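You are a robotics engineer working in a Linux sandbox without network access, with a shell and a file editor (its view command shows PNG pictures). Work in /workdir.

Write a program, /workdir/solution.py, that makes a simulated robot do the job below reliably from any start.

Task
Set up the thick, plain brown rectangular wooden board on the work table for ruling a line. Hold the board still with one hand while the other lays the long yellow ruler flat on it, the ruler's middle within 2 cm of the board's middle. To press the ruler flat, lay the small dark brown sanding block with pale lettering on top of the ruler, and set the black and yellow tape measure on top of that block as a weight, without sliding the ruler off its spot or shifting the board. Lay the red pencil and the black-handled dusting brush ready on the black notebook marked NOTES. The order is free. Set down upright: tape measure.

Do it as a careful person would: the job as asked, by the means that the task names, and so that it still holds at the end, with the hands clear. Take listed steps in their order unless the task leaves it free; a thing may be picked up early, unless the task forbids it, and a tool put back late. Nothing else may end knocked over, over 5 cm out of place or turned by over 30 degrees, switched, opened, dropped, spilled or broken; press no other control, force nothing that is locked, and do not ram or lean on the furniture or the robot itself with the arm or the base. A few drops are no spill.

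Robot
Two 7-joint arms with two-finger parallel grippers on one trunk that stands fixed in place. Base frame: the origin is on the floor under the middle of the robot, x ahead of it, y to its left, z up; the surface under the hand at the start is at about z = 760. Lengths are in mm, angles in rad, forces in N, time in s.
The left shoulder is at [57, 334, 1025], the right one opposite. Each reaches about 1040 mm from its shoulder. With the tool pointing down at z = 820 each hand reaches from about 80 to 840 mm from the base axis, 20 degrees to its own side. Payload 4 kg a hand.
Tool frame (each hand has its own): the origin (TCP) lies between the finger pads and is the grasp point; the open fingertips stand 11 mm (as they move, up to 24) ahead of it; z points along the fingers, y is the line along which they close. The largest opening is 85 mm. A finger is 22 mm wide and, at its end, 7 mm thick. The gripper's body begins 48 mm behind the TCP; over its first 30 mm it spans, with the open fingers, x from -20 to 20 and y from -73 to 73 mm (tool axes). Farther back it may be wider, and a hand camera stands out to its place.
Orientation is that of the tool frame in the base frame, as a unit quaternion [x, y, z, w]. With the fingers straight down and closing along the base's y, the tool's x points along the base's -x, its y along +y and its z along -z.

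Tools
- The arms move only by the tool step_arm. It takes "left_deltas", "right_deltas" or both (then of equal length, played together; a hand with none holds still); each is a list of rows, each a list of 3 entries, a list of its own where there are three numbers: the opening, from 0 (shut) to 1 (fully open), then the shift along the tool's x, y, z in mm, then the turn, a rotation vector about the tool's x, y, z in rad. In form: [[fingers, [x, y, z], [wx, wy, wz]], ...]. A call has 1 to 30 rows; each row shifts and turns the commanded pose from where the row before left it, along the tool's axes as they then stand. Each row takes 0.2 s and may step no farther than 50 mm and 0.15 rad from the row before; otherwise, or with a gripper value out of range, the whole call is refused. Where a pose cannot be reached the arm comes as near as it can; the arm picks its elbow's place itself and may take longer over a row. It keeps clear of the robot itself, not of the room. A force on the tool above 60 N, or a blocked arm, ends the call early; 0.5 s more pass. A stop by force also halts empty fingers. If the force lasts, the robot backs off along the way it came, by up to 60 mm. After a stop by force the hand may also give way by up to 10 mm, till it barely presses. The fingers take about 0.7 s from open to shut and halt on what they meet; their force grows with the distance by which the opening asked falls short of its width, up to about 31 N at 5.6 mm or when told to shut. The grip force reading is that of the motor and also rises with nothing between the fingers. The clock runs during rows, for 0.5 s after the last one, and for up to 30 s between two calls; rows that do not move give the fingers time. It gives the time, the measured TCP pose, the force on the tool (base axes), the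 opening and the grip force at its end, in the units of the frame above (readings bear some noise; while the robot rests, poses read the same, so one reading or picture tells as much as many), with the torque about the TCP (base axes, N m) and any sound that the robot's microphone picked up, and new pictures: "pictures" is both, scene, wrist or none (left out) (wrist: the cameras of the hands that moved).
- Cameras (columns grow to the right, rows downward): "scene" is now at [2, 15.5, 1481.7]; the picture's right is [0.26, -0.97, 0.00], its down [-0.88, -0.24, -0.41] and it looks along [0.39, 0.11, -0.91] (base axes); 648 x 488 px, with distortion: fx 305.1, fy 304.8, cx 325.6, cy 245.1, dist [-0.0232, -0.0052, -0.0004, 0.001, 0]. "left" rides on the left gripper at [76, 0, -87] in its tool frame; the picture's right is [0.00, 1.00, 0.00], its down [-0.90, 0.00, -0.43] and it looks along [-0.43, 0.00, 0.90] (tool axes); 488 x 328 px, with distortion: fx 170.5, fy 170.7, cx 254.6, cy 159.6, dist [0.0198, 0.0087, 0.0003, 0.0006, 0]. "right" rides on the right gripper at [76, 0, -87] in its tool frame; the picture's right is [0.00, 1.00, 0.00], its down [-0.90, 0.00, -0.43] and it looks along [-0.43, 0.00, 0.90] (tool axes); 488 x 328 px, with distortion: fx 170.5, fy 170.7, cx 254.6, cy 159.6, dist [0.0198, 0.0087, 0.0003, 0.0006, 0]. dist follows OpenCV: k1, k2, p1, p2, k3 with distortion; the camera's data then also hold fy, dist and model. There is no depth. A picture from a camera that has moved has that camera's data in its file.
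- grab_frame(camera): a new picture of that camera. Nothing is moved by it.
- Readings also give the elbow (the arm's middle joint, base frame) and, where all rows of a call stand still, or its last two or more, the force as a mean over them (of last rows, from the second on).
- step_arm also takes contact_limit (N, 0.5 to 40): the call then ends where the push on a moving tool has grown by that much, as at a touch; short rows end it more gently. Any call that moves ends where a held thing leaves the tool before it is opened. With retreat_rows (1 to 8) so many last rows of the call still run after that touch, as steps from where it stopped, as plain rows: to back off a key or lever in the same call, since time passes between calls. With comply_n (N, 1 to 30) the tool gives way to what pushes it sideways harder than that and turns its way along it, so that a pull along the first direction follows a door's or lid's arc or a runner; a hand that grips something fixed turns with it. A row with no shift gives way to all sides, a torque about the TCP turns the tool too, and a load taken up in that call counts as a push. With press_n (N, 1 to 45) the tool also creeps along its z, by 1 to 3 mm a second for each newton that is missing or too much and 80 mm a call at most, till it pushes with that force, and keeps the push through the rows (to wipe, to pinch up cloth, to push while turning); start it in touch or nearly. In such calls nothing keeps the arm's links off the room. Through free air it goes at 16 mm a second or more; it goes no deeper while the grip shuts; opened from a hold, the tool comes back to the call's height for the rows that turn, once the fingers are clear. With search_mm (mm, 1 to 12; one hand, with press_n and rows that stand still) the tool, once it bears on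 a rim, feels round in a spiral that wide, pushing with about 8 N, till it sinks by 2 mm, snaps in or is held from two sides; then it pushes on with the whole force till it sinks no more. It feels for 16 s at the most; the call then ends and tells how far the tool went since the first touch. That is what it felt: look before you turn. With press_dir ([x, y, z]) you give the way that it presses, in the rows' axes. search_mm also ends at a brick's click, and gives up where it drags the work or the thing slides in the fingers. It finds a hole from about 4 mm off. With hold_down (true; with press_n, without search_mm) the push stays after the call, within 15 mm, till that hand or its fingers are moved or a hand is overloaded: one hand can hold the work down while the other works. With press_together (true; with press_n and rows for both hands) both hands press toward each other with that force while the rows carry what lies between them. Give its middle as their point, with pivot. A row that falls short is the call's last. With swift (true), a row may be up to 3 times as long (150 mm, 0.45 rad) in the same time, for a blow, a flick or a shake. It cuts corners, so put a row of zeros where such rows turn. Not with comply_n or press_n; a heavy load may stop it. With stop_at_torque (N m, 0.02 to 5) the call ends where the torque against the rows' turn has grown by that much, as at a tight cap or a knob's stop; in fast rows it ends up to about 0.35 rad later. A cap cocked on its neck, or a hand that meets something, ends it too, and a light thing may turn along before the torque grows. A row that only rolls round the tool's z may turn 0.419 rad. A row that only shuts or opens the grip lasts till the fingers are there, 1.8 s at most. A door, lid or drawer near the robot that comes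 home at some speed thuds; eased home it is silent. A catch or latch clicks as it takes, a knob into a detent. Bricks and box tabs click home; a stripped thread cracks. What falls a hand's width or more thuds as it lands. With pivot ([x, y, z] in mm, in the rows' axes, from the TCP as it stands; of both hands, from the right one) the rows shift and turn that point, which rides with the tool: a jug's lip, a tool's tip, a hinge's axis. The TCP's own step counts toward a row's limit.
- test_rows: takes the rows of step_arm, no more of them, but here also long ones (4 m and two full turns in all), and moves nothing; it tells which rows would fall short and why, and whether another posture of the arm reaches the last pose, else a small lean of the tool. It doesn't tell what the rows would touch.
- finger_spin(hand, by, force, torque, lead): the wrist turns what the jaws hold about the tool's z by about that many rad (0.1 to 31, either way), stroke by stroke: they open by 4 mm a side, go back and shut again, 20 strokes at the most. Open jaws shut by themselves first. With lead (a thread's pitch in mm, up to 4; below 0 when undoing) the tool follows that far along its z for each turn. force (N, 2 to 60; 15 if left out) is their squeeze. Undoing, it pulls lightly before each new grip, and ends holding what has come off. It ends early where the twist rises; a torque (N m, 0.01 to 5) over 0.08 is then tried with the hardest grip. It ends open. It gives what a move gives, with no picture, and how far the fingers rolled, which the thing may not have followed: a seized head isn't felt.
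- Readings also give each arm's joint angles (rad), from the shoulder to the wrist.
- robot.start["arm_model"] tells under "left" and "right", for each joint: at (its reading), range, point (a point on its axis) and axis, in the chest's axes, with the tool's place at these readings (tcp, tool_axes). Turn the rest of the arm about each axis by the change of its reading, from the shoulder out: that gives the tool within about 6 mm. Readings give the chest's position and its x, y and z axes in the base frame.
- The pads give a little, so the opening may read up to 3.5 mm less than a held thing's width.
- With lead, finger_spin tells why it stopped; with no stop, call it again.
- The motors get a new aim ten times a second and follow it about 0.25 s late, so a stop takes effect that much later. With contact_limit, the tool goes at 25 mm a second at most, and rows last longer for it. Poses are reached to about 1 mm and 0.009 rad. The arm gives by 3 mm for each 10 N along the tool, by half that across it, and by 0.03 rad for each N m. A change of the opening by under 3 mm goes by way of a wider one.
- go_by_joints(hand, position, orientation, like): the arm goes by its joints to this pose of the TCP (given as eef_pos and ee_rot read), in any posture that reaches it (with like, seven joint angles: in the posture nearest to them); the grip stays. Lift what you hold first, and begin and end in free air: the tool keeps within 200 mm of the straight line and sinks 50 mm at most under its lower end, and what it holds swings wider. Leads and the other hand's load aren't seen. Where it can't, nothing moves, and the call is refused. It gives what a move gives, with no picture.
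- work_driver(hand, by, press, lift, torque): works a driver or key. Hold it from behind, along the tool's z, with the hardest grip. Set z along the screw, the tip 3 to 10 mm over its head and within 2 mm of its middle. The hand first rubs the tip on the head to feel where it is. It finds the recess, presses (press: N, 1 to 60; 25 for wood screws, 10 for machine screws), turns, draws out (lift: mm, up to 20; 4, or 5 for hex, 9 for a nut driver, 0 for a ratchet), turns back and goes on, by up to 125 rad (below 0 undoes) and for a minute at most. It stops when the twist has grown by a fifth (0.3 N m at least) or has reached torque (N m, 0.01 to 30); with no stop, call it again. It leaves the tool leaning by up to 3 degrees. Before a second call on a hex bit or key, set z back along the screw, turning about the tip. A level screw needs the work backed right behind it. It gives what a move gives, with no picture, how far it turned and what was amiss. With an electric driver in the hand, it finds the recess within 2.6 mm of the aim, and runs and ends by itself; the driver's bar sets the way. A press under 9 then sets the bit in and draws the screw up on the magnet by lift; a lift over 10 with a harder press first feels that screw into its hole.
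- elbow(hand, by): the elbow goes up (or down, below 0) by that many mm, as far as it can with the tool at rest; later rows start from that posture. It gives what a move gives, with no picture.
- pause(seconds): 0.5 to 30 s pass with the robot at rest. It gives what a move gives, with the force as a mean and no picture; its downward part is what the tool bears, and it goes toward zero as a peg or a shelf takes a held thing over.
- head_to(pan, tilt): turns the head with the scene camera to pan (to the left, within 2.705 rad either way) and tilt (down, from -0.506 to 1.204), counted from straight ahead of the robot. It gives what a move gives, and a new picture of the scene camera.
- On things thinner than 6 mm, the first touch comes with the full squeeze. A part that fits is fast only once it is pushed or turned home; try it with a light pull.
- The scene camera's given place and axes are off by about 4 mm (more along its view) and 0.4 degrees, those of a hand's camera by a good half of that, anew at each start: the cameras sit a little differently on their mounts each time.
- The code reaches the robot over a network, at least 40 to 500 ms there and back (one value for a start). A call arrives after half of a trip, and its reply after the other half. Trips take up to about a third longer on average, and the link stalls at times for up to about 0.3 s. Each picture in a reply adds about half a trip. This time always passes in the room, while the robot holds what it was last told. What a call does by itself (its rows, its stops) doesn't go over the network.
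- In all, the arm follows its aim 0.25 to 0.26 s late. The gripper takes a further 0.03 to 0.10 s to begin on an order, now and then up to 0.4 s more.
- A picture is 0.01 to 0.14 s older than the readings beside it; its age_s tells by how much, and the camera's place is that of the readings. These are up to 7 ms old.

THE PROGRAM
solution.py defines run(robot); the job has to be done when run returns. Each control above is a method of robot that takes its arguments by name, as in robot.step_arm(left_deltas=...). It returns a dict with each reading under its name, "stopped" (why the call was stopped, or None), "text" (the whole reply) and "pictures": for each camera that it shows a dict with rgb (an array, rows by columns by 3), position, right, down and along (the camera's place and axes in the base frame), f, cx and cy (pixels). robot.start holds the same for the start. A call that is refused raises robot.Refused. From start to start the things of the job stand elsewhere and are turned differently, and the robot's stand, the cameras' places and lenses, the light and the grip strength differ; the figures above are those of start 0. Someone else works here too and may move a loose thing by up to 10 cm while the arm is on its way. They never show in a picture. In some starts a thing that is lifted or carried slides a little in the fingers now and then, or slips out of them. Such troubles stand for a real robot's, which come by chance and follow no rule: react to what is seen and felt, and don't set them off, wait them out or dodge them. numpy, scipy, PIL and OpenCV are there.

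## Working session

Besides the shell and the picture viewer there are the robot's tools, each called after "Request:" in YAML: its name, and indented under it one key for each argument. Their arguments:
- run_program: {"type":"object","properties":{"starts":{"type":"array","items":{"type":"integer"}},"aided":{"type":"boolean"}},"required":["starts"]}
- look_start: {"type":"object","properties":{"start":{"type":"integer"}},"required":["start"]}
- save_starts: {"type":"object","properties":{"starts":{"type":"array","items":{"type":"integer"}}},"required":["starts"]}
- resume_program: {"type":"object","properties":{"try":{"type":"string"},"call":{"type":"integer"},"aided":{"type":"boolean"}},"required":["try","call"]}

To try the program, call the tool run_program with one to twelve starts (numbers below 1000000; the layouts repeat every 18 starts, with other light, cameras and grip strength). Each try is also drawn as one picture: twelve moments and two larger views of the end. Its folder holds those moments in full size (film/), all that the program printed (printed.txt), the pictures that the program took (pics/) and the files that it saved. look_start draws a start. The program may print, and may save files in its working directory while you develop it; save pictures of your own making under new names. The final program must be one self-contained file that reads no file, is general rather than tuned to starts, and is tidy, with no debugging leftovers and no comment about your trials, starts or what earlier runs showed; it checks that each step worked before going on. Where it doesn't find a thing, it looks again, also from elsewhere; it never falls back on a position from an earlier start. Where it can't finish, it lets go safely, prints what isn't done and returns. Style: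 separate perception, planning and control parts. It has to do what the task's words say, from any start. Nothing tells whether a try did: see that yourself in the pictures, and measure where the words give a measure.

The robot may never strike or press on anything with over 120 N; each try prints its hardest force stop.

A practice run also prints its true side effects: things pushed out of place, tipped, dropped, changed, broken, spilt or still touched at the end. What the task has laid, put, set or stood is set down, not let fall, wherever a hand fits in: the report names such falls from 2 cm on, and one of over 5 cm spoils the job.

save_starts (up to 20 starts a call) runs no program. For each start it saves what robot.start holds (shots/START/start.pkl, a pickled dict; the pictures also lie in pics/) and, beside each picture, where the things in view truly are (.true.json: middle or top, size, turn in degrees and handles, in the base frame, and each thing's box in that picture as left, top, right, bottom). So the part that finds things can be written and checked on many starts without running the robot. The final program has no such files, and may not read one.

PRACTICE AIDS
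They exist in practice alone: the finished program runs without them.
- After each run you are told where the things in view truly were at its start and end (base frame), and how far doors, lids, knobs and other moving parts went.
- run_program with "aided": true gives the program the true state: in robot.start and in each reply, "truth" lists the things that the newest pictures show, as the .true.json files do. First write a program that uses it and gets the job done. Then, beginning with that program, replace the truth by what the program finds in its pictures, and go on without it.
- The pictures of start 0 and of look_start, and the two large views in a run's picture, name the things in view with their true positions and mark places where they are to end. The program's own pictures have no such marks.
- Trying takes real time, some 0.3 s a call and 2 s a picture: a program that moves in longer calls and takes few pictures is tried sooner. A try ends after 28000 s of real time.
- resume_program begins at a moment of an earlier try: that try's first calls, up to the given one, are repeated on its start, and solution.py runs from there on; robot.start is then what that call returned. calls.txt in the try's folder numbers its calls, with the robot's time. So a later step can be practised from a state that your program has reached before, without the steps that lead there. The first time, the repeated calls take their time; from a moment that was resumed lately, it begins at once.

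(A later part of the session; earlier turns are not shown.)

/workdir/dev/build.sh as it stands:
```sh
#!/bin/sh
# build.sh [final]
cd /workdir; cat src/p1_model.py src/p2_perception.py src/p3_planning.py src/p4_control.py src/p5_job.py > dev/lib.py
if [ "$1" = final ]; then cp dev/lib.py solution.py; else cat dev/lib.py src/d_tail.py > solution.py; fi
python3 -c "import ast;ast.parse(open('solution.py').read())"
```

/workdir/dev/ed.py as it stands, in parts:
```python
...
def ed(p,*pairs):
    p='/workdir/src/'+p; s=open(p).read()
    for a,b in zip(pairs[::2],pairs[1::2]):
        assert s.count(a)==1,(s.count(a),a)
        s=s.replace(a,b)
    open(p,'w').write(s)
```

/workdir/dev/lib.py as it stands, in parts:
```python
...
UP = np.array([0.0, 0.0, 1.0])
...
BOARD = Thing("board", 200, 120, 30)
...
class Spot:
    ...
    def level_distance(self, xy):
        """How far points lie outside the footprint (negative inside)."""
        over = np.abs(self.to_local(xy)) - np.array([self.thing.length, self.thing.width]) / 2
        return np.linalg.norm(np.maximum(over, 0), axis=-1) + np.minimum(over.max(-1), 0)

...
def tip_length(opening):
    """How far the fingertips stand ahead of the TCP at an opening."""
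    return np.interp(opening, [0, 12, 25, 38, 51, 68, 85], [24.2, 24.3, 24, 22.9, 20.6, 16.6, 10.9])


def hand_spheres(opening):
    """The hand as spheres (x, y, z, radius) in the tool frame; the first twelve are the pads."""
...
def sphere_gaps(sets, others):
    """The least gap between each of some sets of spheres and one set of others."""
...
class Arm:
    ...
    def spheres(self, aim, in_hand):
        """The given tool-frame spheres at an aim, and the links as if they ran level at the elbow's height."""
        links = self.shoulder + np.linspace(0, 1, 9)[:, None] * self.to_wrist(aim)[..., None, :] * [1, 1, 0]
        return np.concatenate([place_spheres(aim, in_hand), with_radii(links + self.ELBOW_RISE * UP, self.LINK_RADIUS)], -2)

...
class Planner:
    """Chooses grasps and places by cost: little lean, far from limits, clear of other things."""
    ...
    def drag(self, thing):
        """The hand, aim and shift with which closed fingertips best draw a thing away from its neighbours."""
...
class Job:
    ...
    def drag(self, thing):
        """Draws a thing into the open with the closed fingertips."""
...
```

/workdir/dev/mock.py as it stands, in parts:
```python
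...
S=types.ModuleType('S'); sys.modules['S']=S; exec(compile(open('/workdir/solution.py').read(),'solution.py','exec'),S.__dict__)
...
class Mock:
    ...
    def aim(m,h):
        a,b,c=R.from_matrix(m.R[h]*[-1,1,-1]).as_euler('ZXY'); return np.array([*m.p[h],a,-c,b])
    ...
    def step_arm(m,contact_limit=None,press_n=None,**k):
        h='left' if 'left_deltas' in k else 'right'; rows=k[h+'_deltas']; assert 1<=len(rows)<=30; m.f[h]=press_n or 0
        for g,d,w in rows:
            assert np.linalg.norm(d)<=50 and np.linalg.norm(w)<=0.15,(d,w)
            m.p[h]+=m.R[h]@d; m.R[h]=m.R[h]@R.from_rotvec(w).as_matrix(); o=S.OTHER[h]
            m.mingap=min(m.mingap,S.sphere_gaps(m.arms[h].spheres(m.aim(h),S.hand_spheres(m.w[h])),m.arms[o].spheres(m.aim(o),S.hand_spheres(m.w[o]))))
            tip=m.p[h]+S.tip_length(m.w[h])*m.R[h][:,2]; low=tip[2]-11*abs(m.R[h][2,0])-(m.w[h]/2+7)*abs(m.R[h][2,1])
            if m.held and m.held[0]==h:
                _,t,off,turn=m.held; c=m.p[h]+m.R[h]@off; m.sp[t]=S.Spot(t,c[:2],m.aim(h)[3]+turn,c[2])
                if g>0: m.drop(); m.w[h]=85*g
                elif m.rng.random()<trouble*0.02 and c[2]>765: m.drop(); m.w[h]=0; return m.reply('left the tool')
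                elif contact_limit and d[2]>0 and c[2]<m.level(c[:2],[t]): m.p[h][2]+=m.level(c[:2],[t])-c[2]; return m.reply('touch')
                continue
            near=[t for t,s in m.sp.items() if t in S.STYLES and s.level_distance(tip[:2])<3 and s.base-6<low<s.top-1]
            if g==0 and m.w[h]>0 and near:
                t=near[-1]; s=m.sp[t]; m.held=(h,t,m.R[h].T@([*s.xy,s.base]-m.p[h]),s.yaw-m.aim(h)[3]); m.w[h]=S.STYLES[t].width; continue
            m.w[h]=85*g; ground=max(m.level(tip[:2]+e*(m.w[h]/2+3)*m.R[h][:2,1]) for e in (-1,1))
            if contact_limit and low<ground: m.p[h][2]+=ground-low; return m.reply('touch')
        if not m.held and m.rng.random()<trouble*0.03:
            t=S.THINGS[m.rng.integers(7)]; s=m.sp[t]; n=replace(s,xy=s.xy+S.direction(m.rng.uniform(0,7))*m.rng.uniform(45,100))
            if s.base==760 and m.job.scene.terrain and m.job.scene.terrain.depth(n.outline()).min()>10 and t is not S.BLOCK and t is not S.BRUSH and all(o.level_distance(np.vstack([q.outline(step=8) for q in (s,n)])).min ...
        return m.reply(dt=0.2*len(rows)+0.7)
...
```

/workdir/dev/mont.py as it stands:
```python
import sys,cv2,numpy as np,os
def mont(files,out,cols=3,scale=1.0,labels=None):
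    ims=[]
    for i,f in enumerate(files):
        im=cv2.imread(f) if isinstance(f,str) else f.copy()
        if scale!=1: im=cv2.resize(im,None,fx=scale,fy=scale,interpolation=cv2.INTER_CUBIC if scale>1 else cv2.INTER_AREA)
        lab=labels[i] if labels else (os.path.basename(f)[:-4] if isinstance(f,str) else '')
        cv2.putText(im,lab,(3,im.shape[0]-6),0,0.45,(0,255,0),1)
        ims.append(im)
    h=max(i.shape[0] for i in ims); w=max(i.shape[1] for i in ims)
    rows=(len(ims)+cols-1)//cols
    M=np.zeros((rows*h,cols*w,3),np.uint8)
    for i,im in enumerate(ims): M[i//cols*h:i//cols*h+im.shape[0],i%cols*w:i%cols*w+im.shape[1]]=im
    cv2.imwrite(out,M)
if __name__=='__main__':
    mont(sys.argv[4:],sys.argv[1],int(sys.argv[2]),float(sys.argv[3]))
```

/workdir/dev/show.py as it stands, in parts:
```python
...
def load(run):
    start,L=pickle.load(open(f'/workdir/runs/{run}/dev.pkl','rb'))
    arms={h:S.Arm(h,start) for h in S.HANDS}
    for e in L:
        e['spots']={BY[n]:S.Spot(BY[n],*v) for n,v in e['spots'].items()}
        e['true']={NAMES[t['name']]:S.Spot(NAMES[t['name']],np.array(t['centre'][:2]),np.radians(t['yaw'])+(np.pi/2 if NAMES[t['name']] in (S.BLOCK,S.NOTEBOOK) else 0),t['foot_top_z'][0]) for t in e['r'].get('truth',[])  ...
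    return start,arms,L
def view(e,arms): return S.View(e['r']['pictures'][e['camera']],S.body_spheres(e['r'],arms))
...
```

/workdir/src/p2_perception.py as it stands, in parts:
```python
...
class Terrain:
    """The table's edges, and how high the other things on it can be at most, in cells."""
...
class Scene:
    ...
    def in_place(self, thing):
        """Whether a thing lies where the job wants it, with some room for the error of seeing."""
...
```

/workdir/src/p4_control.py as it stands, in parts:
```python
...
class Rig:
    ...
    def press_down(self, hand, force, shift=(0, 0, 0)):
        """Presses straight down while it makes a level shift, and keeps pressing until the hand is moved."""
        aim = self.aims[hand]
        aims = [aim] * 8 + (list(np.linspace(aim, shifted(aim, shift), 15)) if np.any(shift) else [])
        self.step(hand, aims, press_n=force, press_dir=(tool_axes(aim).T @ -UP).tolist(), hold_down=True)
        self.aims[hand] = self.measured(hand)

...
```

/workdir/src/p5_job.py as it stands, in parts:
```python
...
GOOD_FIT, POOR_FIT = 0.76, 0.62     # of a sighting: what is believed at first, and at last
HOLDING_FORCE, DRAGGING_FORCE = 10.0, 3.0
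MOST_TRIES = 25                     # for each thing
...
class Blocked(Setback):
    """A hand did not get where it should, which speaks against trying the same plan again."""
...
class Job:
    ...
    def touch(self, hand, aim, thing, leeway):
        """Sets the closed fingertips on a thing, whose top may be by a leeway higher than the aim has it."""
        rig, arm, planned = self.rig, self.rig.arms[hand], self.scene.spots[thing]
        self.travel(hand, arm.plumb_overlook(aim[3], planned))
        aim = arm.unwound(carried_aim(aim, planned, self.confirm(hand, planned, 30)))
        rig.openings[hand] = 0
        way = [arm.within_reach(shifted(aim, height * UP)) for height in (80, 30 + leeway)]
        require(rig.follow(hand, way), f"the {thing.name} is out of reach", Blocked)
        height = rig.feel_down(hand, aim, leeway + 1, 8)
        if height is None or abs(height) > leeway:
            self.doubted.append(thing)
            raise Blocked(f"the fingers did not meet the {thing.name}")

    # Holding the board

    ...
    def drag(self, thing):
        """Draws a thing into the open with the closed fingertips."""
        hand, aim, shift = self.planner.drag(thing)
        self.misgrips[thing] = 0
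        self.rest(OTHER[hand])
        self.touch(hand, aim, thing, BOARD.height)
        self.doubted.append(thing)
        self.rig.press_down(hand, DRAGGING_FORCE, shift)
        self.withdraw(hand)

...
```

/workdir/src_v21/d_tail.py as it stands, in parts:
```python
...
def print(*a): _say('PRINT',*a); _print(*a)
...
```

```bash
cd /workdir && grep -v "pic \|ODD" runs/024_start12/log.txt | cut -c1-150 | head -70
```

```text
[ 232.5 #3]   any  board [414. 133.] 78 z760 sc 0.82 seen 1.00 fit 0.82 ERR [-3.3  0.9] 0 dz 0 tilt 0
[ 232.5 #3]   any  notebo [ 462. -196.] 158 z760 sc 0.92 seen 1.00 fit 0.92 ERR [-2.9 -2.9] -1 dz 0 tilt 0
[ 232.5 #3]   any  ruler [414. 135.] 78 z790 sc 0.98 seen 1.00 fit 0.98 ERR [ 2.4 -2.1] -1 dz 0 tilt 0
[ 232.5 #3]   any  sandin [468.  34.] 67 z790 sc 0.73 seen 1.00 fit 0.73 ERR [-6.4 16.2] -8 dz 30 tilt 31
[ 232.5 #3]   any  tape m [479. 427.] 308 z760 sc 0.85 seen 1.00 fit 0.85 ERR [ 2.9 -3.3] -7 dz 0 tilt 1
[ 232.5 #3]   any  pencil [ 439. -160.] 161 z773 sc 0.90 seen 1.00 fit 0.90 ERR [-27.4  -1.9] 2 dz 0 tilt 0
[ 232.5 #3]   any  dustin [ 458. -227.] 341 z773 sc 1.00 seen 1.00 fit 1.00 ERR [-2.2 -2.9] 2 dz 3 tilt 1
[ 232.5 #3] PLAN sanding block 0.6 right [3.14 0.   0.   0.  ] to [414. 135.] 78 793.0 hold None
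[ 248.9 #5]   near sandin [484.  32.] 78 z760 sc 0.75 seen 0.76 fit 0.88 ERR [-4.   0.4] 3 dz 0 tilt 31
[ 251.2 #7]   near sandin [481.  33.] 75 z760 sc 0.78 seen 0.71 fit 0.97 ERR [-4.2  3.5] -0 dz 0 tilt 31
[ 253.9 #8] touch right 29.7 [ 2.66 -1.57  0.04 -0.   -0.01]
[ 253.9 #8] PRINT Setback: the fingers met the sanding block.
[ 255.5 #9] FIND sanding block
[ 257.3 #11]   near sandin [481.  33.] 75 z760 sc 0.79 seen 0.71 fit 0.99 ERR [-4.2  3.5] -0 dz 0 tilt 31
[ 266.4 #14]   near sandin [481.  33.] 75 z760 sc 0.78 seen 0.71 fit 0.98 ERR [-4.2  3.5] -0 dz 0 tilt 31
[ 273.4 #17] touch left 23.9 [ 0.46 -0.87 -0.01 -0.   -0.  ]
[ 280.2 #19] FIND sanding block
[ 282.3 #21]   near sandin [481.  33.] 75 z760 sc 0.78 seen 0.71 fit 0.97 ERR [-4.1  3.6] -1 dz 0 tilt 31
[ 284.4 #23]   near sandin [481.  33.] 75 z760 sc 0.77 seen 0.71 fit 0.97 ERR [-4.1  3.6] -1 dz 0 tilt 31
[ 291.7 #26] touch left 24.5 [-0.14 -0.67 -0.    0.    0.01]
[ 298.8 #28] FIND sanding block
[ 300.7 #30]   near sandin [481.  33.] 75 z760 sc 0.78 seen 0.71 fit 0.99 ERR [-4.1  3.6] -1 dz 0 tilt 31
[ 302.7 #32]   near sandin [481.  33.] 75 z760 sc 0.77 seen 0.71 fit 0.97 ERR [-4.1  3.6] -1 dz 0 tilt 31
[ 310.3 #35] touch left 23.5 [ 1.66 -0.27 -0.    0.   -0.  ]
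[ 317.1 #37] FIND sanding block
[ 319.2 #39]   near sandin [481.  33.] 75 z760 sc 0.77 seen 0.71 fit 0.97 ERR [-4.1  3.6] -1 dz 0 tilt 31
[ 321.2 #41]   near sandin [481.  33.] 75 z760 sc 0.77 seen 0.71 fit 0.97 ERR [-4.1  3.6] -1 dz 0 tilt 31
[ 328.6 #44] touch left 23.1 [ 2.06 -0.77 -0.   -0.   -0.  ]
[ 335.5 #46] FIND sanding block
[ 337.4 #48]   near sandin [481.  33.] 75 z760 sc 0.78 seen 0.71 fit 0.98 ERR [-4.1  3.6] -2 dz 0 tilt 31
[ 339.6 #50]   near sandin [481.  33.] 75 z760 sc 0.77 seen 0.71 fit 0.97 ERR [-4.1  3.6] -2 dz 0 tilt 31
[ 346.8 #53] touch left 24.1 [ 0.26  0.03 -0.   -0.    0.  ]
[ 353.7 #55] FIND sanding block
[ 355.7 #57]   near sandin [481.  33.] 75 z760 sc 0.78 seen 0.71 fit 0.98 ERR [-4.1  3.6] -2 dz 0 tilt 31
[ 357.7 #59]   near sandin [481.  33.] 75 z760 sc 0.77 seen 0.71 fit 0.97 ERR [-4.1  3.6] -2 dz 0 tilt 31
[ 364.8 #62] touch left 24.5 [-0.54 -0.27 -0.    0.    0.  ]
[ 371.6 #64] FIND sanding block
[ 373.9 #66]   near sandin [481.  33.] 75 z760 sc 0.77 seen 0.71 fit 0.96 ERR [-4.1  3.6] -2 dz 0 tilt 31
[ 376.0 #68]   near sandin [481.  33.] 75 z760 sc 0.77 seen 0.71 fit 0.97 ERR [-4.1  3.6] -2 dz 0 tilt 31
[ 383.2 #71] touch left 24.2 [ 0.36 -0.17 -0.   -0.   -0.  ]
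[ 390.1 #73] FIND sanding block
[ 392.1 #75]   near sandin [481.  33.] 75 z760 sc 0.77 seen 0.71 fit 0.97 ERR [-4.1  3.6] -2 dz 0 tilt 31
[ 394.2 #77]   near sandin [481.  33.] 75 z760 sc 0.77 seen 0.71 fit 0.97 ERR [-4.1  3.6] -2 dz 0 tilt 31
[ 401.6 #80] touch left 23.4 [ 1.06  0.03  0.   -0.   -0.  ]
[ 408.4 #82] FIND sanding block
[ 410.4 #84]   near sandin [481.  33.] 75 z760 sc 0.77 seen 0.71 fit 0.97 ERR [-5.   3.5] -3 dz 0 tilt 31
[ 412.5 #86]   near sandin [481.  33.] 75 z760 sc 0.77 seen 0.71 fit 0.96 ERR [-5.   3.5] -3 dz 0 tilt 31
[ 419.7 #89] touch left 24.0 [ 0.46 -0.27  0.   -0.    0.  ]
[ 426.6 #91] FIND sanding block
[ 428.6 #93]   near sandin [481.  33.] 75 z760 sc 0.77 seen 0.71 fit 0.97 ERR [-5.   3.5] -3 dz 0 tilt 31
[ 430.8 #95]   near sandin [481.  33.] 75 z760 sc 0.76 seen 0.71 fit 0.95 ERR [-5.   3.5] -3 dz 0 tilt 31
[ 438.0 #98] touch left 23.2 [ 1.56 -0.77 -0.    0.    0.  ]
[ 444.9 #100] FIND sanding block
[ 446.9 #102]   near sandin [481.  33.] 75 z760 sc 0.77 seen 0.71 fit 0.97 ERR [-5.   3.5] -3 dz 0 tilt 30
[ 449.0 #104]   near sandin [481.  33.] 75 z760 sc 0.77 seen 0.71 fit 0.96 ERR [-5.   3.5] -3 dz 0 tilt 30
[ 456.2 #107] touch left 23.7 [0.66 0.33 0.   0.   0.  ]
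[ 463.2 #109] FIND sanding block
[ 465.2 #111]   near sandin [481.  33.] 75 z760 sc 0.77 seen 0.71 fit 0.97 ERR [-5.2  4.5] -3 dz 0 tilt 30
[ 467.4 #113]   near sandin [481.  33.] 75 z760 sc 0.77 seen 0.71 fit 0.96 ERR [-5.2  4.5] -3 dz 0 tilt 30
[ 474.7 #116] touch left 23.7 [ 0.16 -0.37 -0.   -0.    0.01]
[ 481.6 #118] FIND sanding block
[ 483.6 #120]   near sandin [481.  33.] 75 z760 sc 0.77 seen 0.71 fit 0.97 ERR [-5.2  4.5] -3 dz 0 tilt 30
[ 485.7 #122]   near sandin [481.  33.] 75 z760 sc 0.76 seen 0.71 fit 0.95 ERR [-5.2  4.5] -3 dz 0 tilt 30
[ 492.9 #125] touch left 23.6 [ 1.06  0.23  0.01  0.   -0.  ]
[ 499.8 #127] FIND sanding block
[ 502.1 #129]   near sandin [481.  33.] 75 z760 sc 0.77 seen 0.71 fit 0.97 ERR [-5.2  4.5] -3 dz 0 tilt 30
[ 504.2 #131]   near sandin [481.  33.] 75 z760 sc 0.76 seen 0.71 fit 0.95 ERR [-5.2  4.5] -3 dz 0 tilt 30
[ 511.8 #134] touch left 23.5 [ 0.86 -0.87 -0.   -0.01  0.  ]
[ 518.7 #136] FIND sanding block
[ 520.7 #138]   near sandin [481.  33.] 75 z760 sc 0.78 seen 0.71 fit 0.97 ERR [-5.2  4.5] -3 dz 0 tilt 30
```

```bash
cd /workdir && grep -v "pic \|ODD\|FIND" runs/024_start12/log.txt | cut -c1-150 | tail -62 | head -42; python3 - <<'EOF'
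import sys; sys.path[:0]=['/workdir/dev']
import show, lib as S, numpy as np
start,arms,L=show.load('024_start12')
e=L[3]; print({t.name:(s.xy.round(),round(np.degrees(s.yaw))) for t,s in e['spots'].items()})
v=show.view(L[0],arms); T=S.Terrain(v,e['spots'].values()); P=S.Planner(arms,e['spots'],T); print(P.drag(S.BLOCK))
EOF
python3 dev/show.py 024_start12 3 4
```

```text
[ 485.7 #122]   near sandin [481.  33.] 75 z760 sc 0.76 seen 0.71 fit 0.95 ERR [-5.2  4.5] -3 dz 0 tilt 30
[ 492.9 #125] touch left 23.6 [ 1.06  0.23  0.01  0.   -0.  ]
[ 502.1 #129]   near sandin [481.  33.] 75 z760 sc 0.77 seen 0.71 fit 0.97 ERR [-5.2  4.5] -3 dz 0 tilt 30
[ 504.2 #131]   near sandin [481.  33.] 75 z760 sc 0.76 seen 0.71 fit 0.95 ERR [-5.2  4.5] -3 dz 0 tilt 30
[ 511.8 #134] touch left 23.5 [ 0.86 -0.87 -0.   -0.01  0.  ]
[ 520.7 #138]   near sandin [481.  33.] 75 z760 sc 0.78 seen 0.71 fit 0.97 ERR [-5.2  4.5] -3 dz 0 tilt 30
[ 522.9 #140]   near sandin [481.  33.] 75 z760 sc 0.77 seen 0.71 fit 0.97 ERR [-5.2  4.5] -3 dz 0 tilt 30
[ 530.4 #143] touch left 23.3 [ 0.96 -0.77  0.   -0.    0.  ]
[ 539.3 #147]   near sandin [481.  33.] 75 z760 sc 0.78 seen 0.71 fit 0.97 ERR [-5.2  4.5] -3 dz 0 tilt 30
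[ 541.4 #149]   near sandin [481.  33.] 75 z760 sc 0.76 seen 0.71 fit 0.95 ERR [-5.2  4.5] -3 dz 0 tilt 30
[ 548.5 #152] touch left 24.3 [-0.44  0.63 -0.    0.   -0.  ]
[ 557.4 #156]   near sandin [481.  33.] 75 z760 sc 0.77 seen 0.71 fit 0.96 ERR [-5.2  4.5] -3 dz 0 tilt 30
[ 559.4 #158]   near sandin [485.  36.] 76 z760 sc 0.83 seen 0.73 fit 1.03 ERR [-1.5  0.5] -2 dz 0 tilt 30
[ 567.3 #161] touch left 21.7 [-0.36 -0.03  0.   -0.   -0.  ]
[ 576.2 #165]   near sandin [485.  36.] 76 z760 sc 0.84 seen 0.73 fit 1.05 ERR [-1.5  0.5] -2 dz 0 tilt 30
[ 578.6 #167]   near sandin [485.  36.] 76 z760 sc 0.83 seen 0.72 fit 1.06 ERR [-1.5  0.5] -2 dz 0 tilt 30
[ 586.5 #170] touch left 21.1 [ 1.14 -1.03 -0.    0.    0.  ]
[ 595.5 #174]   near sandin [485.  36.] 76 z760 sc 0.83 seen 0.71 fit 1.06 ERR [-0.5  0.7] -2 dz 0 tilt 30
[ 597.9 #176]   near sandin [485.  36.] 76 z760 sc 0.83 seen 0.72 fit 1.06 ERR [-0.5  0.7] -2 dz 0 tilt 30
[ 605.7 #179] touch left 21.1 [ 1.34  0.17 -0.    0.    0.01]
[ 614.5 #183]   near sandin [485.  36.] 76 z760 sc 0.83 seen 0.72 fit 1.06 ERR [-0.5  0.7] -2 dz 0 tilt 30
[ 616.9 #185]   near sandin [485.  36.] 76 z760 sc 0.83 seen 0.72 fit 1.06 ERR [-0.5  0.7] -2 dz 0 tilt 30
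[ 624.5 #188] touch left 21.6 [ 0.54 -0.13  0.   -0.01 -0.  ]
[ 633.6 #192]   near sandin [485.  36.] 76 z760 sc 0.83 seen 0.72 fit 1.06 ERR [-0.5  0.7] -2 dz 0 tilt 30
[ 635.9 #194]   near sandin [485.  36.] 76 z760 sc 0.83 seen 0.72 fit 1.06 ERR [-0.5  0.7] -2 dz 0 tilt 30
[ 648.9 #198] touch left -0.6 [-0.06  0.27  0.    0.   -0.  ]
[ 657.8 #202]   near sandin [528.  25.] 76 z760 sc 0.99 seen 1.00 fit 0.99 ERR [-1.7 -2.6] 0 dz 0 tilt 0
[ 657.8 #202] PLAN sanding block 0.3 left [0. 0. 0. 0.] to [414. 135.] 78 793.0 hold None
[ 662.1 #204]   near sandin [522.  25.] 76 z760 sc 0.96 seen 1.00 fit 0.96 ERR [-3.2  3. ] -0 dz 0 tilt 0
[ 664.2 #206]   near sandin [523.  26.] 76 z760 sc 0.97 seen 1.00 fit 0.97 ERR [-1.4  2.8] 0 dz 0 tilt 0
[ 670.5 #208] touch left 0.3 [ 0.51  0.49  0.    0.   -0.  ]
[ 673.3 #210] fingers left 0 -> 60.0 28.5
[ 673.3 #210] path 165 top 54
[ 676.2 #212]   inhand [0.1 0. ] -0.5 tilt 1
[ 676.2 #212]   near board [414. 133.] 78 z760 sc 0.57 seen 0.28 fit 1.08 ERR [-3.3  0.9] 0 dz 0 tilt 0
[ 681.9 #214] touch left 0.6 [-0.56  0.13  0.01  0.01 -0.  ]
[ 683.1 #215] fingers left 76 -> 76.3 0.0
[ 686.1 #218]   near board [414. 134.] 78 z760 sc 0.83 seen 0.80 fit 0.96 ERR [-2.5  2. ] 0 dz 0 tilt 0
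[ 686.1 #218]   near ruler [414. 136.] 78 z790 sc 0.68 seen 0.49 fit 1.04 ERR [ 1.6 -3.2] -1 dz 0 tilt 0
[ 686.1 #218]   near sandin [411. 133.] 79 z793 sc 0.99 seen 1.00 fit 0.99 ERR [-2.6  2.2] -0 dz 0 tilt 0
[ 686.1 #218] PLAN tape measure 0.3 left [3.14 0.   0.   0.  ] to [411. 133.] 259 806.0 hold None
[ 690.7 #220]   near tape m [481. 426.] 317 z760 sc 0.91 seen 1.00 fit 0.91 ERR [ 5.4 -2.2] 2 dz 0 tilt 1
{'board': (array([414., 133.]), 78), 'notebook': (array([ 462., -196.]), 158), 'ruler': (array([414., 135.]), 78), 'sanding block': (array([481.,  33.]), 75), 'tape measure': (array([479., 427.]), 308), 'pencil': (array([ 439., -160.]), 161), 'dusting brush': (array([ 458., -227.]), 341)}
('left', array([480.53879117,  32.87301271, 797.2       ,   2.61799388,
         0.        ,   0.        ]), array([ 43.46666218, -11.64685703,   0.        ]))
```

View /workdir/view/a.png

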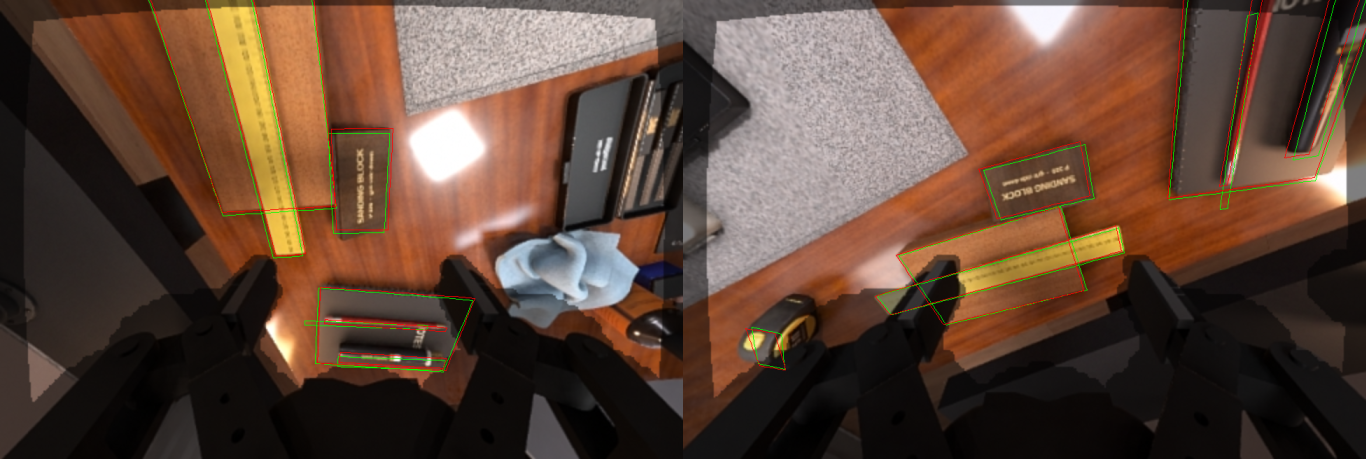

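```bash
cd /workdir && cat > /tmp/e4.py <<'EOF'
import sys; sys.path.insert(0,'/workdir/dev')
from ed import ed
ed('p5_job.py',
'''        """Sets the closed fingertips on a thing, whose top may be by a leeway higher than the aim has it."""
''','''        """Sets the closed fingertips on a thing. Gives how far above the aim they met it, at most a leeway."""
''',
'''            raise Blocked(f"the fingers did not meet the {thing.name}")
''','''            raise Blocked(f"the fingers did not meet the {thing.name}")
        return height
''',
'''        self.touch(hand, aim, thing, BOARD.height)
        self.doubted.append(thing)
        self.rig.press_down(hand, DRAGGING_FORCE, shift)
''','''        raised = self.touch(hand, aim, thing, BOARD.height)
        self.doubted.append(thing)
        self.rig.press_down(hand, DRAGGING_FORCE, shift - raised * UP)
''',
'''10.0, 3.0''','''10.0, 5.0''')
ed('p4_control.py','while it makes a level shift','while it makes a shift')
EOF
python3 /tmp/e4.py && dev/build.sh
```

```text
(no output)
```

Request:
resume_program:
  try: "022_start12"
  call: 107
  aided: true

```text
start 12: the program ran to its end; ended at 420 s after 96 calls; force stops 0; side effects: none; picture: runs/025_start12/film.png
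truly, at the start (base frame, mm): ruler middle [297.0, 269.0, 761.0], turned -90.0 degrees; mahogany blank middle [416.0, 136.0, 775.0], turned 78.0 degrees; sanding block middle [885.0, -330.0, 766.0], turned -86.0 degrees; tape measure middle [361.0, 355.0, 793.0], turned -68.0 degrees; pencil middle [296.0, -44.0, 764.0], turned -102.0 degrees; notebook middle [466.0, -194.0, 766.0], turned -111.0 degrees; dusting brush middle [747.0, 107.0, 771.0], turned -15.0 degrees; microfibre cloth middle [691.0, -144.0, 778.0], its own corners [[621.0, -85.0, 793.0], [637.0, -217.0, 763.0], [779.0, -158.0, 777.0], [742.0, -93.0, 786.0]], 43% lying open; oil spray button middle [761.0, -200.0, 877.0], slid to -0.0 (shut 0.0, open 5.0); fretboard oil bottle middle [761.0, -200.0, 813.0], turned 175.0 degrees; file case lid middle [721.0, -12.0, 763.0], turned to 180.0 degrees (shut 0.0, open 180.0); parts box lid middle [810.0, -188.0, 783.0], turned -84.0 degrees; small parts box middle [810.0, -188.0, 770.0], turned -84.0 degrees; nut file middle [764.0, -17.0, 766.0], turned -89.0 degrees; file case middle [779.0, -12.0, 766.0], turned -90.0 degrees; nut file middle [779.0, -15.0, 766.0], turned -90.0 degrees
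truly, at the end (base frame, mm): ruler middle [417.0, 137.0, 791.0], turned -101.0 degrees; mahogany blank middle [416.0, 136.0, 775.0], turned 78.0 degrees; sanding block middle [415.0, 136.0, 799.0], turned -11.0 degrees; tape measure middle [414.0, 141.0, 839.0], turned -102.0 degrees; pencil middle [465.0, -168.0, 777.0], turned -21.0 degrees; notebook middle [466.0, -194.0, 766.0], turned -111.0 degrees; dusting brush middle [461.0, -225.0, 784.0], turned -21.0 degrees
truly, parts that move: oil spray button slides from 0 (shut) to 5 (open) mm: -0 at the start, -0 to -0 on the way, -0 at the end; file case lid turns from 0 (shut) to 180 (open) degrees: 180 at the start, 180 to 180 on the way, 180 at the end; wrench case lid turns from 0 (shut) to 180 (open) degrees: 180 at the start, 180 to 180 on the way, 180 at the end; sanitiser lid turns from 0 (shut) to 100 (open) degrees: -0 at the start, -0 to -0 on the way, -0 at the end; winder chuck turns from 0 (shut) to 360 (open) degrees: -0 at the start, -0 to -0 on the way, -0 at the end; sanitiser start button slides from 0 (shut) to 1 (open) mm: -0 at the start, -0 to -0 on the way, -0 at the end; winder trigger slides from 0 (shut) to 4 (open) mm: -0 at the start, -0 to -0 on the way, -0 at the end
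Setback: the fingers met the sanding block.
Done.
```

```bash
cd /workdir && grep -v "pic \|ODD\|FIND" runs/025_start12/log.txt | cut -c1-150 | sed -n 8,30p
```

```text
[ 232.5 #3] PLAN sanding block 0.6 right [3.14 0.   0.   0.  ] to [414. 134.] 78 793.0 hold None
[ 247.7 #5]   near sandin [483.  33.] 76 z760 sc 0.77 seen 0.84 fit 0.85 ERR [-3.8  1. ] 1 dz 0 tilt 31
[ 250.0 #7]   near sandin [481.  32.] 74 z760 sc 0.78 seen 0.71 fit 0.99 ERR [-4.6  3.2] -1 dz 0 tilt 31
[ 252.8 #8] touch right 29.9 [ 2.13 -0.91  0.02  0.   -0.01]
[ 252.8 #8] PRINT Setback: the fingers met the sanding block.
[ 255.9 #11]   near sandin [481.  32.] 74 z760 sc 0.78 seen 0.71 fit 0.97 ERR [-3.5  3.5] -2 dz 0 tilt 31
[ 265.4 #14]   near sandin [481.  32.] 74 z760 sc 0.78 seen 0.71 fit 0.99 ERR [-3.5  3.5] -2 dz 0 tilt 31
[ 272.4 #17] touch left 24.1 [ 0.43 -0.81  0.   -0.   -0.  ]
[ 281.2 #21]   near sandin [481.  32.] 74 z760 sc 0.79 seen 0.71 fit 0.99 ERR [-4.5  3.2] -2 dz 0 tilt 31
[ 283.3 #23]   near sandin [481.  32.] 74 z760 sc 0.77 seen 0.71 fit 0.96 ERR [-4.5  3.2] -2 dz 0 tilt 31
[ 290.2 #26] touch left 24.5 [-0.57  0.59 -0.    0.    0.01]
[ 299.4 #30]   near sandin [481.  32.] 74 z760 sc 0.77 seen 0.71 fit 0.96 ERR [-4.7  4.2] -2 dz 0 tilt 30
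[ 301.5 #32]   near sandin [481.  32.] 74 z760 sc 0.77 seen 0.71 fit 0.96 ERR [-4.7  4.2] -2 dz 0 tilt 30
[ 309.1 #35] touch left 23.7 [ 1.03  0.59  0.01  0.01 -0.  ]
[ 318.1 #39]   near sandin [492.  33.] 78 z760 sc 0.91 seen 0.85 fit 1.02 ERR [-1.7 -3.1] -0 dz 0 tilt 0
[ 320.3 #41]   near sandin [491.  32.] 77 z760 sc 0.91 seen 0.85 fit 1.02 ERR [-2.2 -2.7] -1 dz 0 tilt 0
[ 332.6 #45] touch left -0.3 [-0.18 -0.45  0.   -0.   -0.  ]
[ 341.6 #49]   near sandin [531.  22.] 88 z760 sc 0.99 seen 1.00 fit 0.99 ERR [-1.6 -3.1] 1 dz 0 tilt 0
[ 341.6 #49] PLAN sanding block 0.3 left [0. 0. 0. 0.] to [414. 134.] 78 793.0 hold None
[ 345.7 #51]   near sandin [526.  23.] 87 z760 sc 0.96 seen 1.00 fit 0.96 ERR [-1.2  2. ] 0 dz 0 tilt 0
[ 348.0 #53]   near sandin [526.  23.] 87 z760 sc 0.99 seen 1.00 fit 0.99 ERR [-1.4  2.3] 0 dz 0 tilt 0
[ 354.2 #55] touch left 0.4 [ 0.68 -0.62  0.01 -0.    0.  ]
[ 356.9 #57] fingers left 0 -> 60.2 28.7
```

```bash
cd /workdir && dev/build.sh && awk 'length>120{print FILENAME":"FNR": "length}' src/p[1-5]*.py; python3 - <<'EOF'
import ast,re,collections
src=open('/workdir/dev/lib.py').read(); t=ast.parse(src)
words=collections.Counter(re.findall(r'[A-Za-z_]\w*',src))
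names=set()
for n in ast.walk(t):
    if isinstance(n,(ast.FunctionDef,ast.ClassDef)): names.add(n.name)
    if isinstance(n,ast.Name) and isinstance(n.ctx,ast.Store): names.add(n.id)
    if isinstance(n,ast.alias): names.add(n.asname or n.name)
    if isinstance(n,ast.Attribute) and isinstance(n.ctx,ast.Store): names.add(n.attr)
print([n for n in names if words[n]<2])
for f in ast.walk(t):
    if isinstance(f,ast.FunctionDef):
        st={n.id for n in ast.walk(f) if isinstance(n,ast.Name) and isinstance(n.ctx,ast.Store)}|{a.arg for a in f.args.args}
        ld={n.id for n in ast.walk(f) if isinstance(n,ast.Name) and isinstance(n.ctx,ast.Load)}
        if st-ld-{'_','self'}: print(f.name,st-ld-{'_','self'})
EOF
python3 dev/mock.py 1 0 1 2 3 4 5 6 7 8 9 10 11 12 13 14 15 16 17 2>&1 | grep -v "^   \[\|Setback\|^Done"
```

```text
src/p1_model.py:248: 124
src/p2_perception.py:162: 121
src/p2_perception.py:255: 123
src/p2_perception.py:367: 122
src/p3_planning.py:176: 123
src/p3_planning.py:182: 127
[]
0 OK clock 232 cpu 11 least gap 60
1 OK clock 201 cpu 6 least gap 44
Not done: the sanding block is not seen to lie on the ruler.
Not done: the tape measure is not seen to lie on the sanding block.
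2 FAILED clock 654 cpu 17 least gap 59
3 OK clock 183 cpu 9 least gap 46
4 OK clock 251 cpu 11 least gap 46
5 OK clock 317 cpu 18 least gap 47
6 OK clock 202 cpu 10 least gap 47
7 OK clock 198 cpu 7 least gap 34
Not done: the sanding block is not seen to lie on the ruler.
Not done: the tape measure is not seen to lie on the sanding block.
8 FAILED clock 1094 cpu 38 least gap 59
9 OK clock 200 cpu 11 least gap 39
10 OK clock 205 cpu 8 least gap -41
Not done: the tape measure is not seen to lie on the sanding block.
11 FAILED clock 505 cpu 17 least gap 51
12 OK clock 236 cpu 15 least gap 60
Not done: the sanding block is not seen to lie on the ruler.
Not done: the tape measure is not seen to lie on the sanding block.
13 FAILED clock 570 cpu 8 least gap 48
14 OK clock 236 cpu 12 least gap 40
15 OK clock 206 cpu 7 least gap 32
16 FAILED clock 241 cpu 13 least gap 73
17 OK clock 288 cpu 18 least gap 31
```

```bash
cd /workdir && python3 dev/mock.py 1 2 8 10 11 13 16 2>&1 | uniq -c | cut -c1-110 | awk '{c[$0]++; if(c[$0]<=3) print}' | head -90
```

```text
      1    [fell dusting brush 77 ]
      1 Setback: the dusting brush slipped out of the fingers.
      1    [fell dusting brush 30 ]
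      1 Setback: the dusting brush slipped out of the fingers.
      1    [moved tape measure ]
      1    [fell dusting brush 38 ]
      1 Setback: the dusting brush slipped out of the fingers.
      1 Setback: the tape measure has moved.
      1    [fell tape measure 27 ]
      1 Setback: the tape measure slipped out of the fingers.
      1    [fell ruler 14 ]
      1 Setback: the ruler slipped out of the fingers.
      1    [fell sanding block 51 ]
      1 Setback: the sanding block slipped out of the fingers.
      1 Not done: the sanding block is not seen to lie on the ruler.
      1 Not done: the tape measure is not seen to lie on the sanding block.
      1 2 FAILED clock 654 cpu 18 least gap 59
      1 Setback: the pencil slipped out of the fingers.
      1    [fell tape measure 21 ]
      1 Setback: the tape measure slipped out of the fingers.
      1    [fell ruler 15 ]
      2 Setback: the ruler slipped out of the fingers.
      1    [fell sanding block 54 ]
      1 Setback: the sanding block slipped out of the fingers.
      1 Setback: the ruler slipped out of the fingers.
      1    [fell ruler 13 ]
      2 Setback: the ruler slipped out of the fingers.
      1 Not done: the sanding block is not seen to lie on the ruler.
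      1 Not done: the tape measure is not seen to lie on the sanding block.
      1 8 FAILED clock 1094 cpu 40 least gap 59
      1    [fell ruler 22 ]
      2 Setback: the ruler slipped out of the fingers.
      1 Done.
      1 10 OK clock 205 cpu 8 least gap -41
      1    [fell dusting brush 77 ]
      1    [fell dusting brush 33 ]
      1    [fell ruler 15 ]
      1 Setback: the ruler slipped out of the fingers.
      1 Setback: the sanding block slipped out of the fingers.
      1    [fell tape measure 27 ]
      1 Setback: the tape measure slipped out of the fingers.
      1    [fell tape measure 73 ]
     23 Setback: the fingers met the tape measure.
      1 Not done: the tape measure is not seen to lie on the sanding block.
      1 11 FAILED clock 505 cpu 18 least gap 51
      1    [fell dusting brush 46 ]
      1    [fell ruler 14 ]
      1    [fell sanding block 31 ]
      1 Not done: the sanding block is not seen to lie on the ruler.
      1 13 FAILED clock 570 cpu 9 least gap 48
      1    [fell ruler 15 ]
      1    [fell ruler 13 ]
      1    [fell sanding block 45 ]
      1 Setback: the fingers did not close on the sanding block.
      1 Done.
      1 16 FAILED clock 241 cpu 13 least gap 73
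```

```bash
cd /workdir && python3 - <<'EOF'
s=open('dev/mock.py').read()
s=s.replace("""        for g,d,w in rows:
""","""        if press_n and len(rows)>8:
            tip=m.p[h]+S.tip_length(0)*m.R[h][:,2]; d=m.R[h]@np.sum([r[1] for r in rows],0)
            for t,s in list(m.sp.items()):
                if t in S.STYLES and s.level_distance(tip[:2])<0: m.sp[t]=replace(s,xy=s.xy+d[:2]); print('   [dragged',t.name,']')
        for g,d,w in rows:
""")
s=s.replace("""            m.mingap=min(m.mingap,S.sphere_gaps(m.arms[h].spheres(m.aim(h),S.hand_spheres(m.w[h])),m.arms[o].spheres(m.aim(o),S.hand_spheres(m.w[o]))))
""","""            gap=S.sphere_gaps(m.arms[h].spheres(m.aim(h),S.hand_spheres(m.w[h])),m.arms[o].spheres(m.aim(o),S.hand_spheres(m.w[o])))
            if gap<0<m.mingap: import traceback; print('GAP',h,m.aim(h).round(1),m.aim(o).round(1),[f.name for f in traceback.extract_stack() if f.name!='new'])
            m.mingap=min(m.mingap,gap)
""")
s+="""    if not all(sc.in_place(t) for t in S.GOES_ON): print({t.name:(s.xy.round().tolist(),round(np.degrees(s.yaw)),s.base,t in S.GOES_ON and bool(sc.in_place(t))) for t,s in m.sp.items()}); print('\\n'.join(l for l in S._TXT if 'PLAN' in l or 'PRINT' in l or 'touch' in l)[-1800:])
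"""
open('dev/mock.py','w').write(s)
EOF
python3 dev/mock.py 1 2 8 10 13 16 2>&1 | grep -v "^   \[f\|^Setback\|^Done" | cut -c1-400
```

```text
   [moved tape measure ]
   [dragged sanding block ]
2 OK clock 250 cpu 17 least gap 59
Not done: the sanding block is not seen to lie on the ruler.
Not done: the tape measure is not seen to lie on the sanding block.
8 FAILED clock 1094 cpu 40 least gap 59
{'ruler': ([674.0, 152.0], 136, 790.0, True), 'board': ([674.0, 152.0], -44, 760.0, False), 'sanding block': ([667.0, 64.0], -14, 760, False), 'tape measure': ([362.0, -88.0], 135, 760, False), 'pencil': ([516.0, -56.0], 126, 773.0, True), 'notebook': ([538.0, -40.0], 126, 760.0, False), 'dusting brush': ([560.0, -24.0], -54, 773.0, True)}
 0.    0.  ] to [674. 152.] 136 790.0 hold [701.68  51.83 816.18   1.57   0.6    0.  ]
[ 860.9 #565] touch right 0.0 [0. 0. 0. 0. 0.]
[ 872.7 #571] touch left 0.0 [ 0.  0.  0. -0.  0.]
[ 877.2 #576] touch left -2.0 [ 0.  0.  0.  0. -0.]
[ 892.0 #582] PLAN ruler 5.1 left [ 0.   -0.48  0.    0.  ] to [674. 152.] 136 790.0 hold [701.68  51.83 816.18   1.57   0.6    0.  ]
[ 901.2 #586] touch right 0.0 [0. 0. 0. 0. 0.]
[ 913.0 #592] touch left 0.0 [ 0.  0.  0. -0. -0.]
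[ 917.5 #597] touch left -2.0 [0. 0. 0. 0. 0.]
[ 932.3 #603] PLAN ruler 5.1 left [ 0.   -0.48  0.    0.  ] to [674. 152.] 136 790.0 hold [701.68  51.83 816.18   1.57   0.6    0.  ]
[ 941.5 #607] touch right 0.0 [0. 0. 0. 0. 0.]
[ 953.3 #613] touch left 0.0 [ 0.  0.  0. -0.  0.]
[ 957.8 #618] touch left -2.0 [0. 0. 0. 0. 0.]
[ 972.6 #624] PLAN ruler 5.1 left [ 0.   -0.48  0.    0.  ] to [674. 152.] 136 790.0 hold [701.68  51.83 816.18   1.57   0.6    0.  ]
[ 981.8 #628] touch right 0.0 [0. 0. 0. 0. 0.]
[ 993.6 #634] touch left 0.0 [ 0.  0.  0. -0. -0.]
[ 998.1 #639] touch left -2.0 [0. 0. 0. 0. 0.]
[1012.9 #645] PLAN ruler 5.1 left [ 0.   -0.48  0.    0.  ] to [674. 152.] 136 790.0 hold [701.68  51.83 816.18   1.57   0.6    0.  ]
[1022.1 #649] touch right 0.0 [ 0.  0.  0. -0.  0.]
[1033.9 #655] touch left 0.0 [ 0.  0.  0.  0. -0.]
[1038.4 #660] touch left -2.0 [0. 0. 0. 0. 0.]
[1053.2 #666] PLAN ruler 5.1 left [ 0.   -0.48  0.    0.  ] to [674. 152.] 136 790.0 hold [701.68  51.83 816.18   1.57   0.6    0.  ]
[1062.4 #670] touch right 0.0 [0. 0. 0. 0. 0.]
[1074.2 #676] touch left 0.0 [0. 0. 0. 0. 0.]
[1078.7 #681] touch left -2.0 [0. 0. 0. 0. 0.]
[1094.0 #688] PRINT Not done: the sanding block is not seen to lie on the ruler.
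[1094.0 #688] PRINT Not done: the tape measure is not seen to lie on the sanding block.
GAP right [259.4 314.  969.4   3.1  -0.3  -0. ] [ 276.2  666.8 1050.    -2.1   -0.     0. ] ['<module>', 'run', 'work', 'find', 'inspect', 'travel', 'follow', 'play', '<genexpr>', 'step', 'call', 'step_arm']
10 OK clock 205 cpu 8 least gap -41
   [dragged sanding block ]
13 OK clock 205 cpu 6 least gap 48
16 FAILED clock 241 cpu 12 least gap 73
{'ruler': ([380.0, 130.0], -90, 790.0, True), 'board': ([380.0, 130.0], -90, 760.0, False), 'sanding block': ([380.0, 130.0], 90, 793.0, True), 'tape measure': ([380.0, 130.0], -90, 806.0, True), 'pencil': ([438.0, -179.0], 172, 773.0, True), 'notebook': ([442.0, -152.0], 172, 760.0, False), 'dusting brush': ([446.0, -125.0], -8, 786.0, False)}
2 left [3.14 0.   0.   0.  ] to [ 446. -125.] 352 773.0 hold None
[  46.8 #909] touch left 0.0 [ 0.  0.  0. -0.  0.]
[  55.9 #914] touch left 0.0 [ 0.  0.  0. -0.  0.]
[  59.8 #917] PLAN tape measure 1.0 left [3.14 0.   0.   0.  ] to [493. 326.] 315 760.0 hold None
[  74.3 #924] touch left 0.0 [ 0.  0.  0. -0.  0.]
[  81.7 #928] PLAN ruler 1.2 left [0.   0.48 0.   0.  ] to [380. 130.] -90 790.0 hold [432.12  44.74 816.58   2.62   0.45   0.  ]
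[  90.7 #932] touch right 0.0 [ 0.  0.  0. -0.  0.]
[ 102.5 #938] touch left 0.0 [0. 0. 0. 0. 0.]
[ 105.7 #942] PRINT Setback: the ruler slipped out of the fingers.
[ 119.6 #947] PLAN ruler 2.7 left [  0.     0.16   0.   -60.  ] to [380. 130.] -90 790.0 hold [430.15  50.   816.37   3.14   0.3    0.  ]
[ 128.4 #951] touch right -0.0 [0. 0. 0. 0. 0.]
[ 141.6 #957] touch left None [ 0.  0.  0. -0.  0.]
[ 146.9 #962] touch left 11.0 [ 0.  0.  0. -0.  0.]
[ 147.8 #963] PRINT Setback: the ruler slipped out of the fingers.
[ 155.8 #967] PLAN sanding block 0.8 right [ 3.14 -0.24  0.    0.  ] to [380. 130.] 450 793.0 hold None
[ 164.0 #971] touch right 0.0 [0. 0. 0. 0. 0.]
[ 172.1 #976] PRINT Setback: the sanding block slipped out of the fingers.
[ 175.1 #978] PLAN sanding block 2.6 right [  3.14  -0.4    0.   -30.  ] to [380. 130.] 450 793.0 hold None
[ 181.3 #982] touch right -0.0 [0. 0. 0. 0. 0.]
[ 184.0 #985] PRINT Setback: the fingers did not close on the sanding block.
[ 191.1 #988] PLAN sanding block 2.7 left [  0.    0.4   0.  -30. ] to [380. 130.] 450 793.0 hold None
[ 203.4 #993] touch left 0.0 [0. 0. 0. 0. 0.]
[ 211.7 #998] touch left 0.0 [0. 0. 0. 0. 0.]
[ 215.6 #1001] PLAN tape measure 0.3 left [3.14 0.   0.   0.  ] to [380. 130.] 630 806.0 hold None
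[ 231.5 #1008] touch left 0.0 [ 0.  0.  0. -0.  0.]
[ 240.6 #1013] PRINT Done.
```

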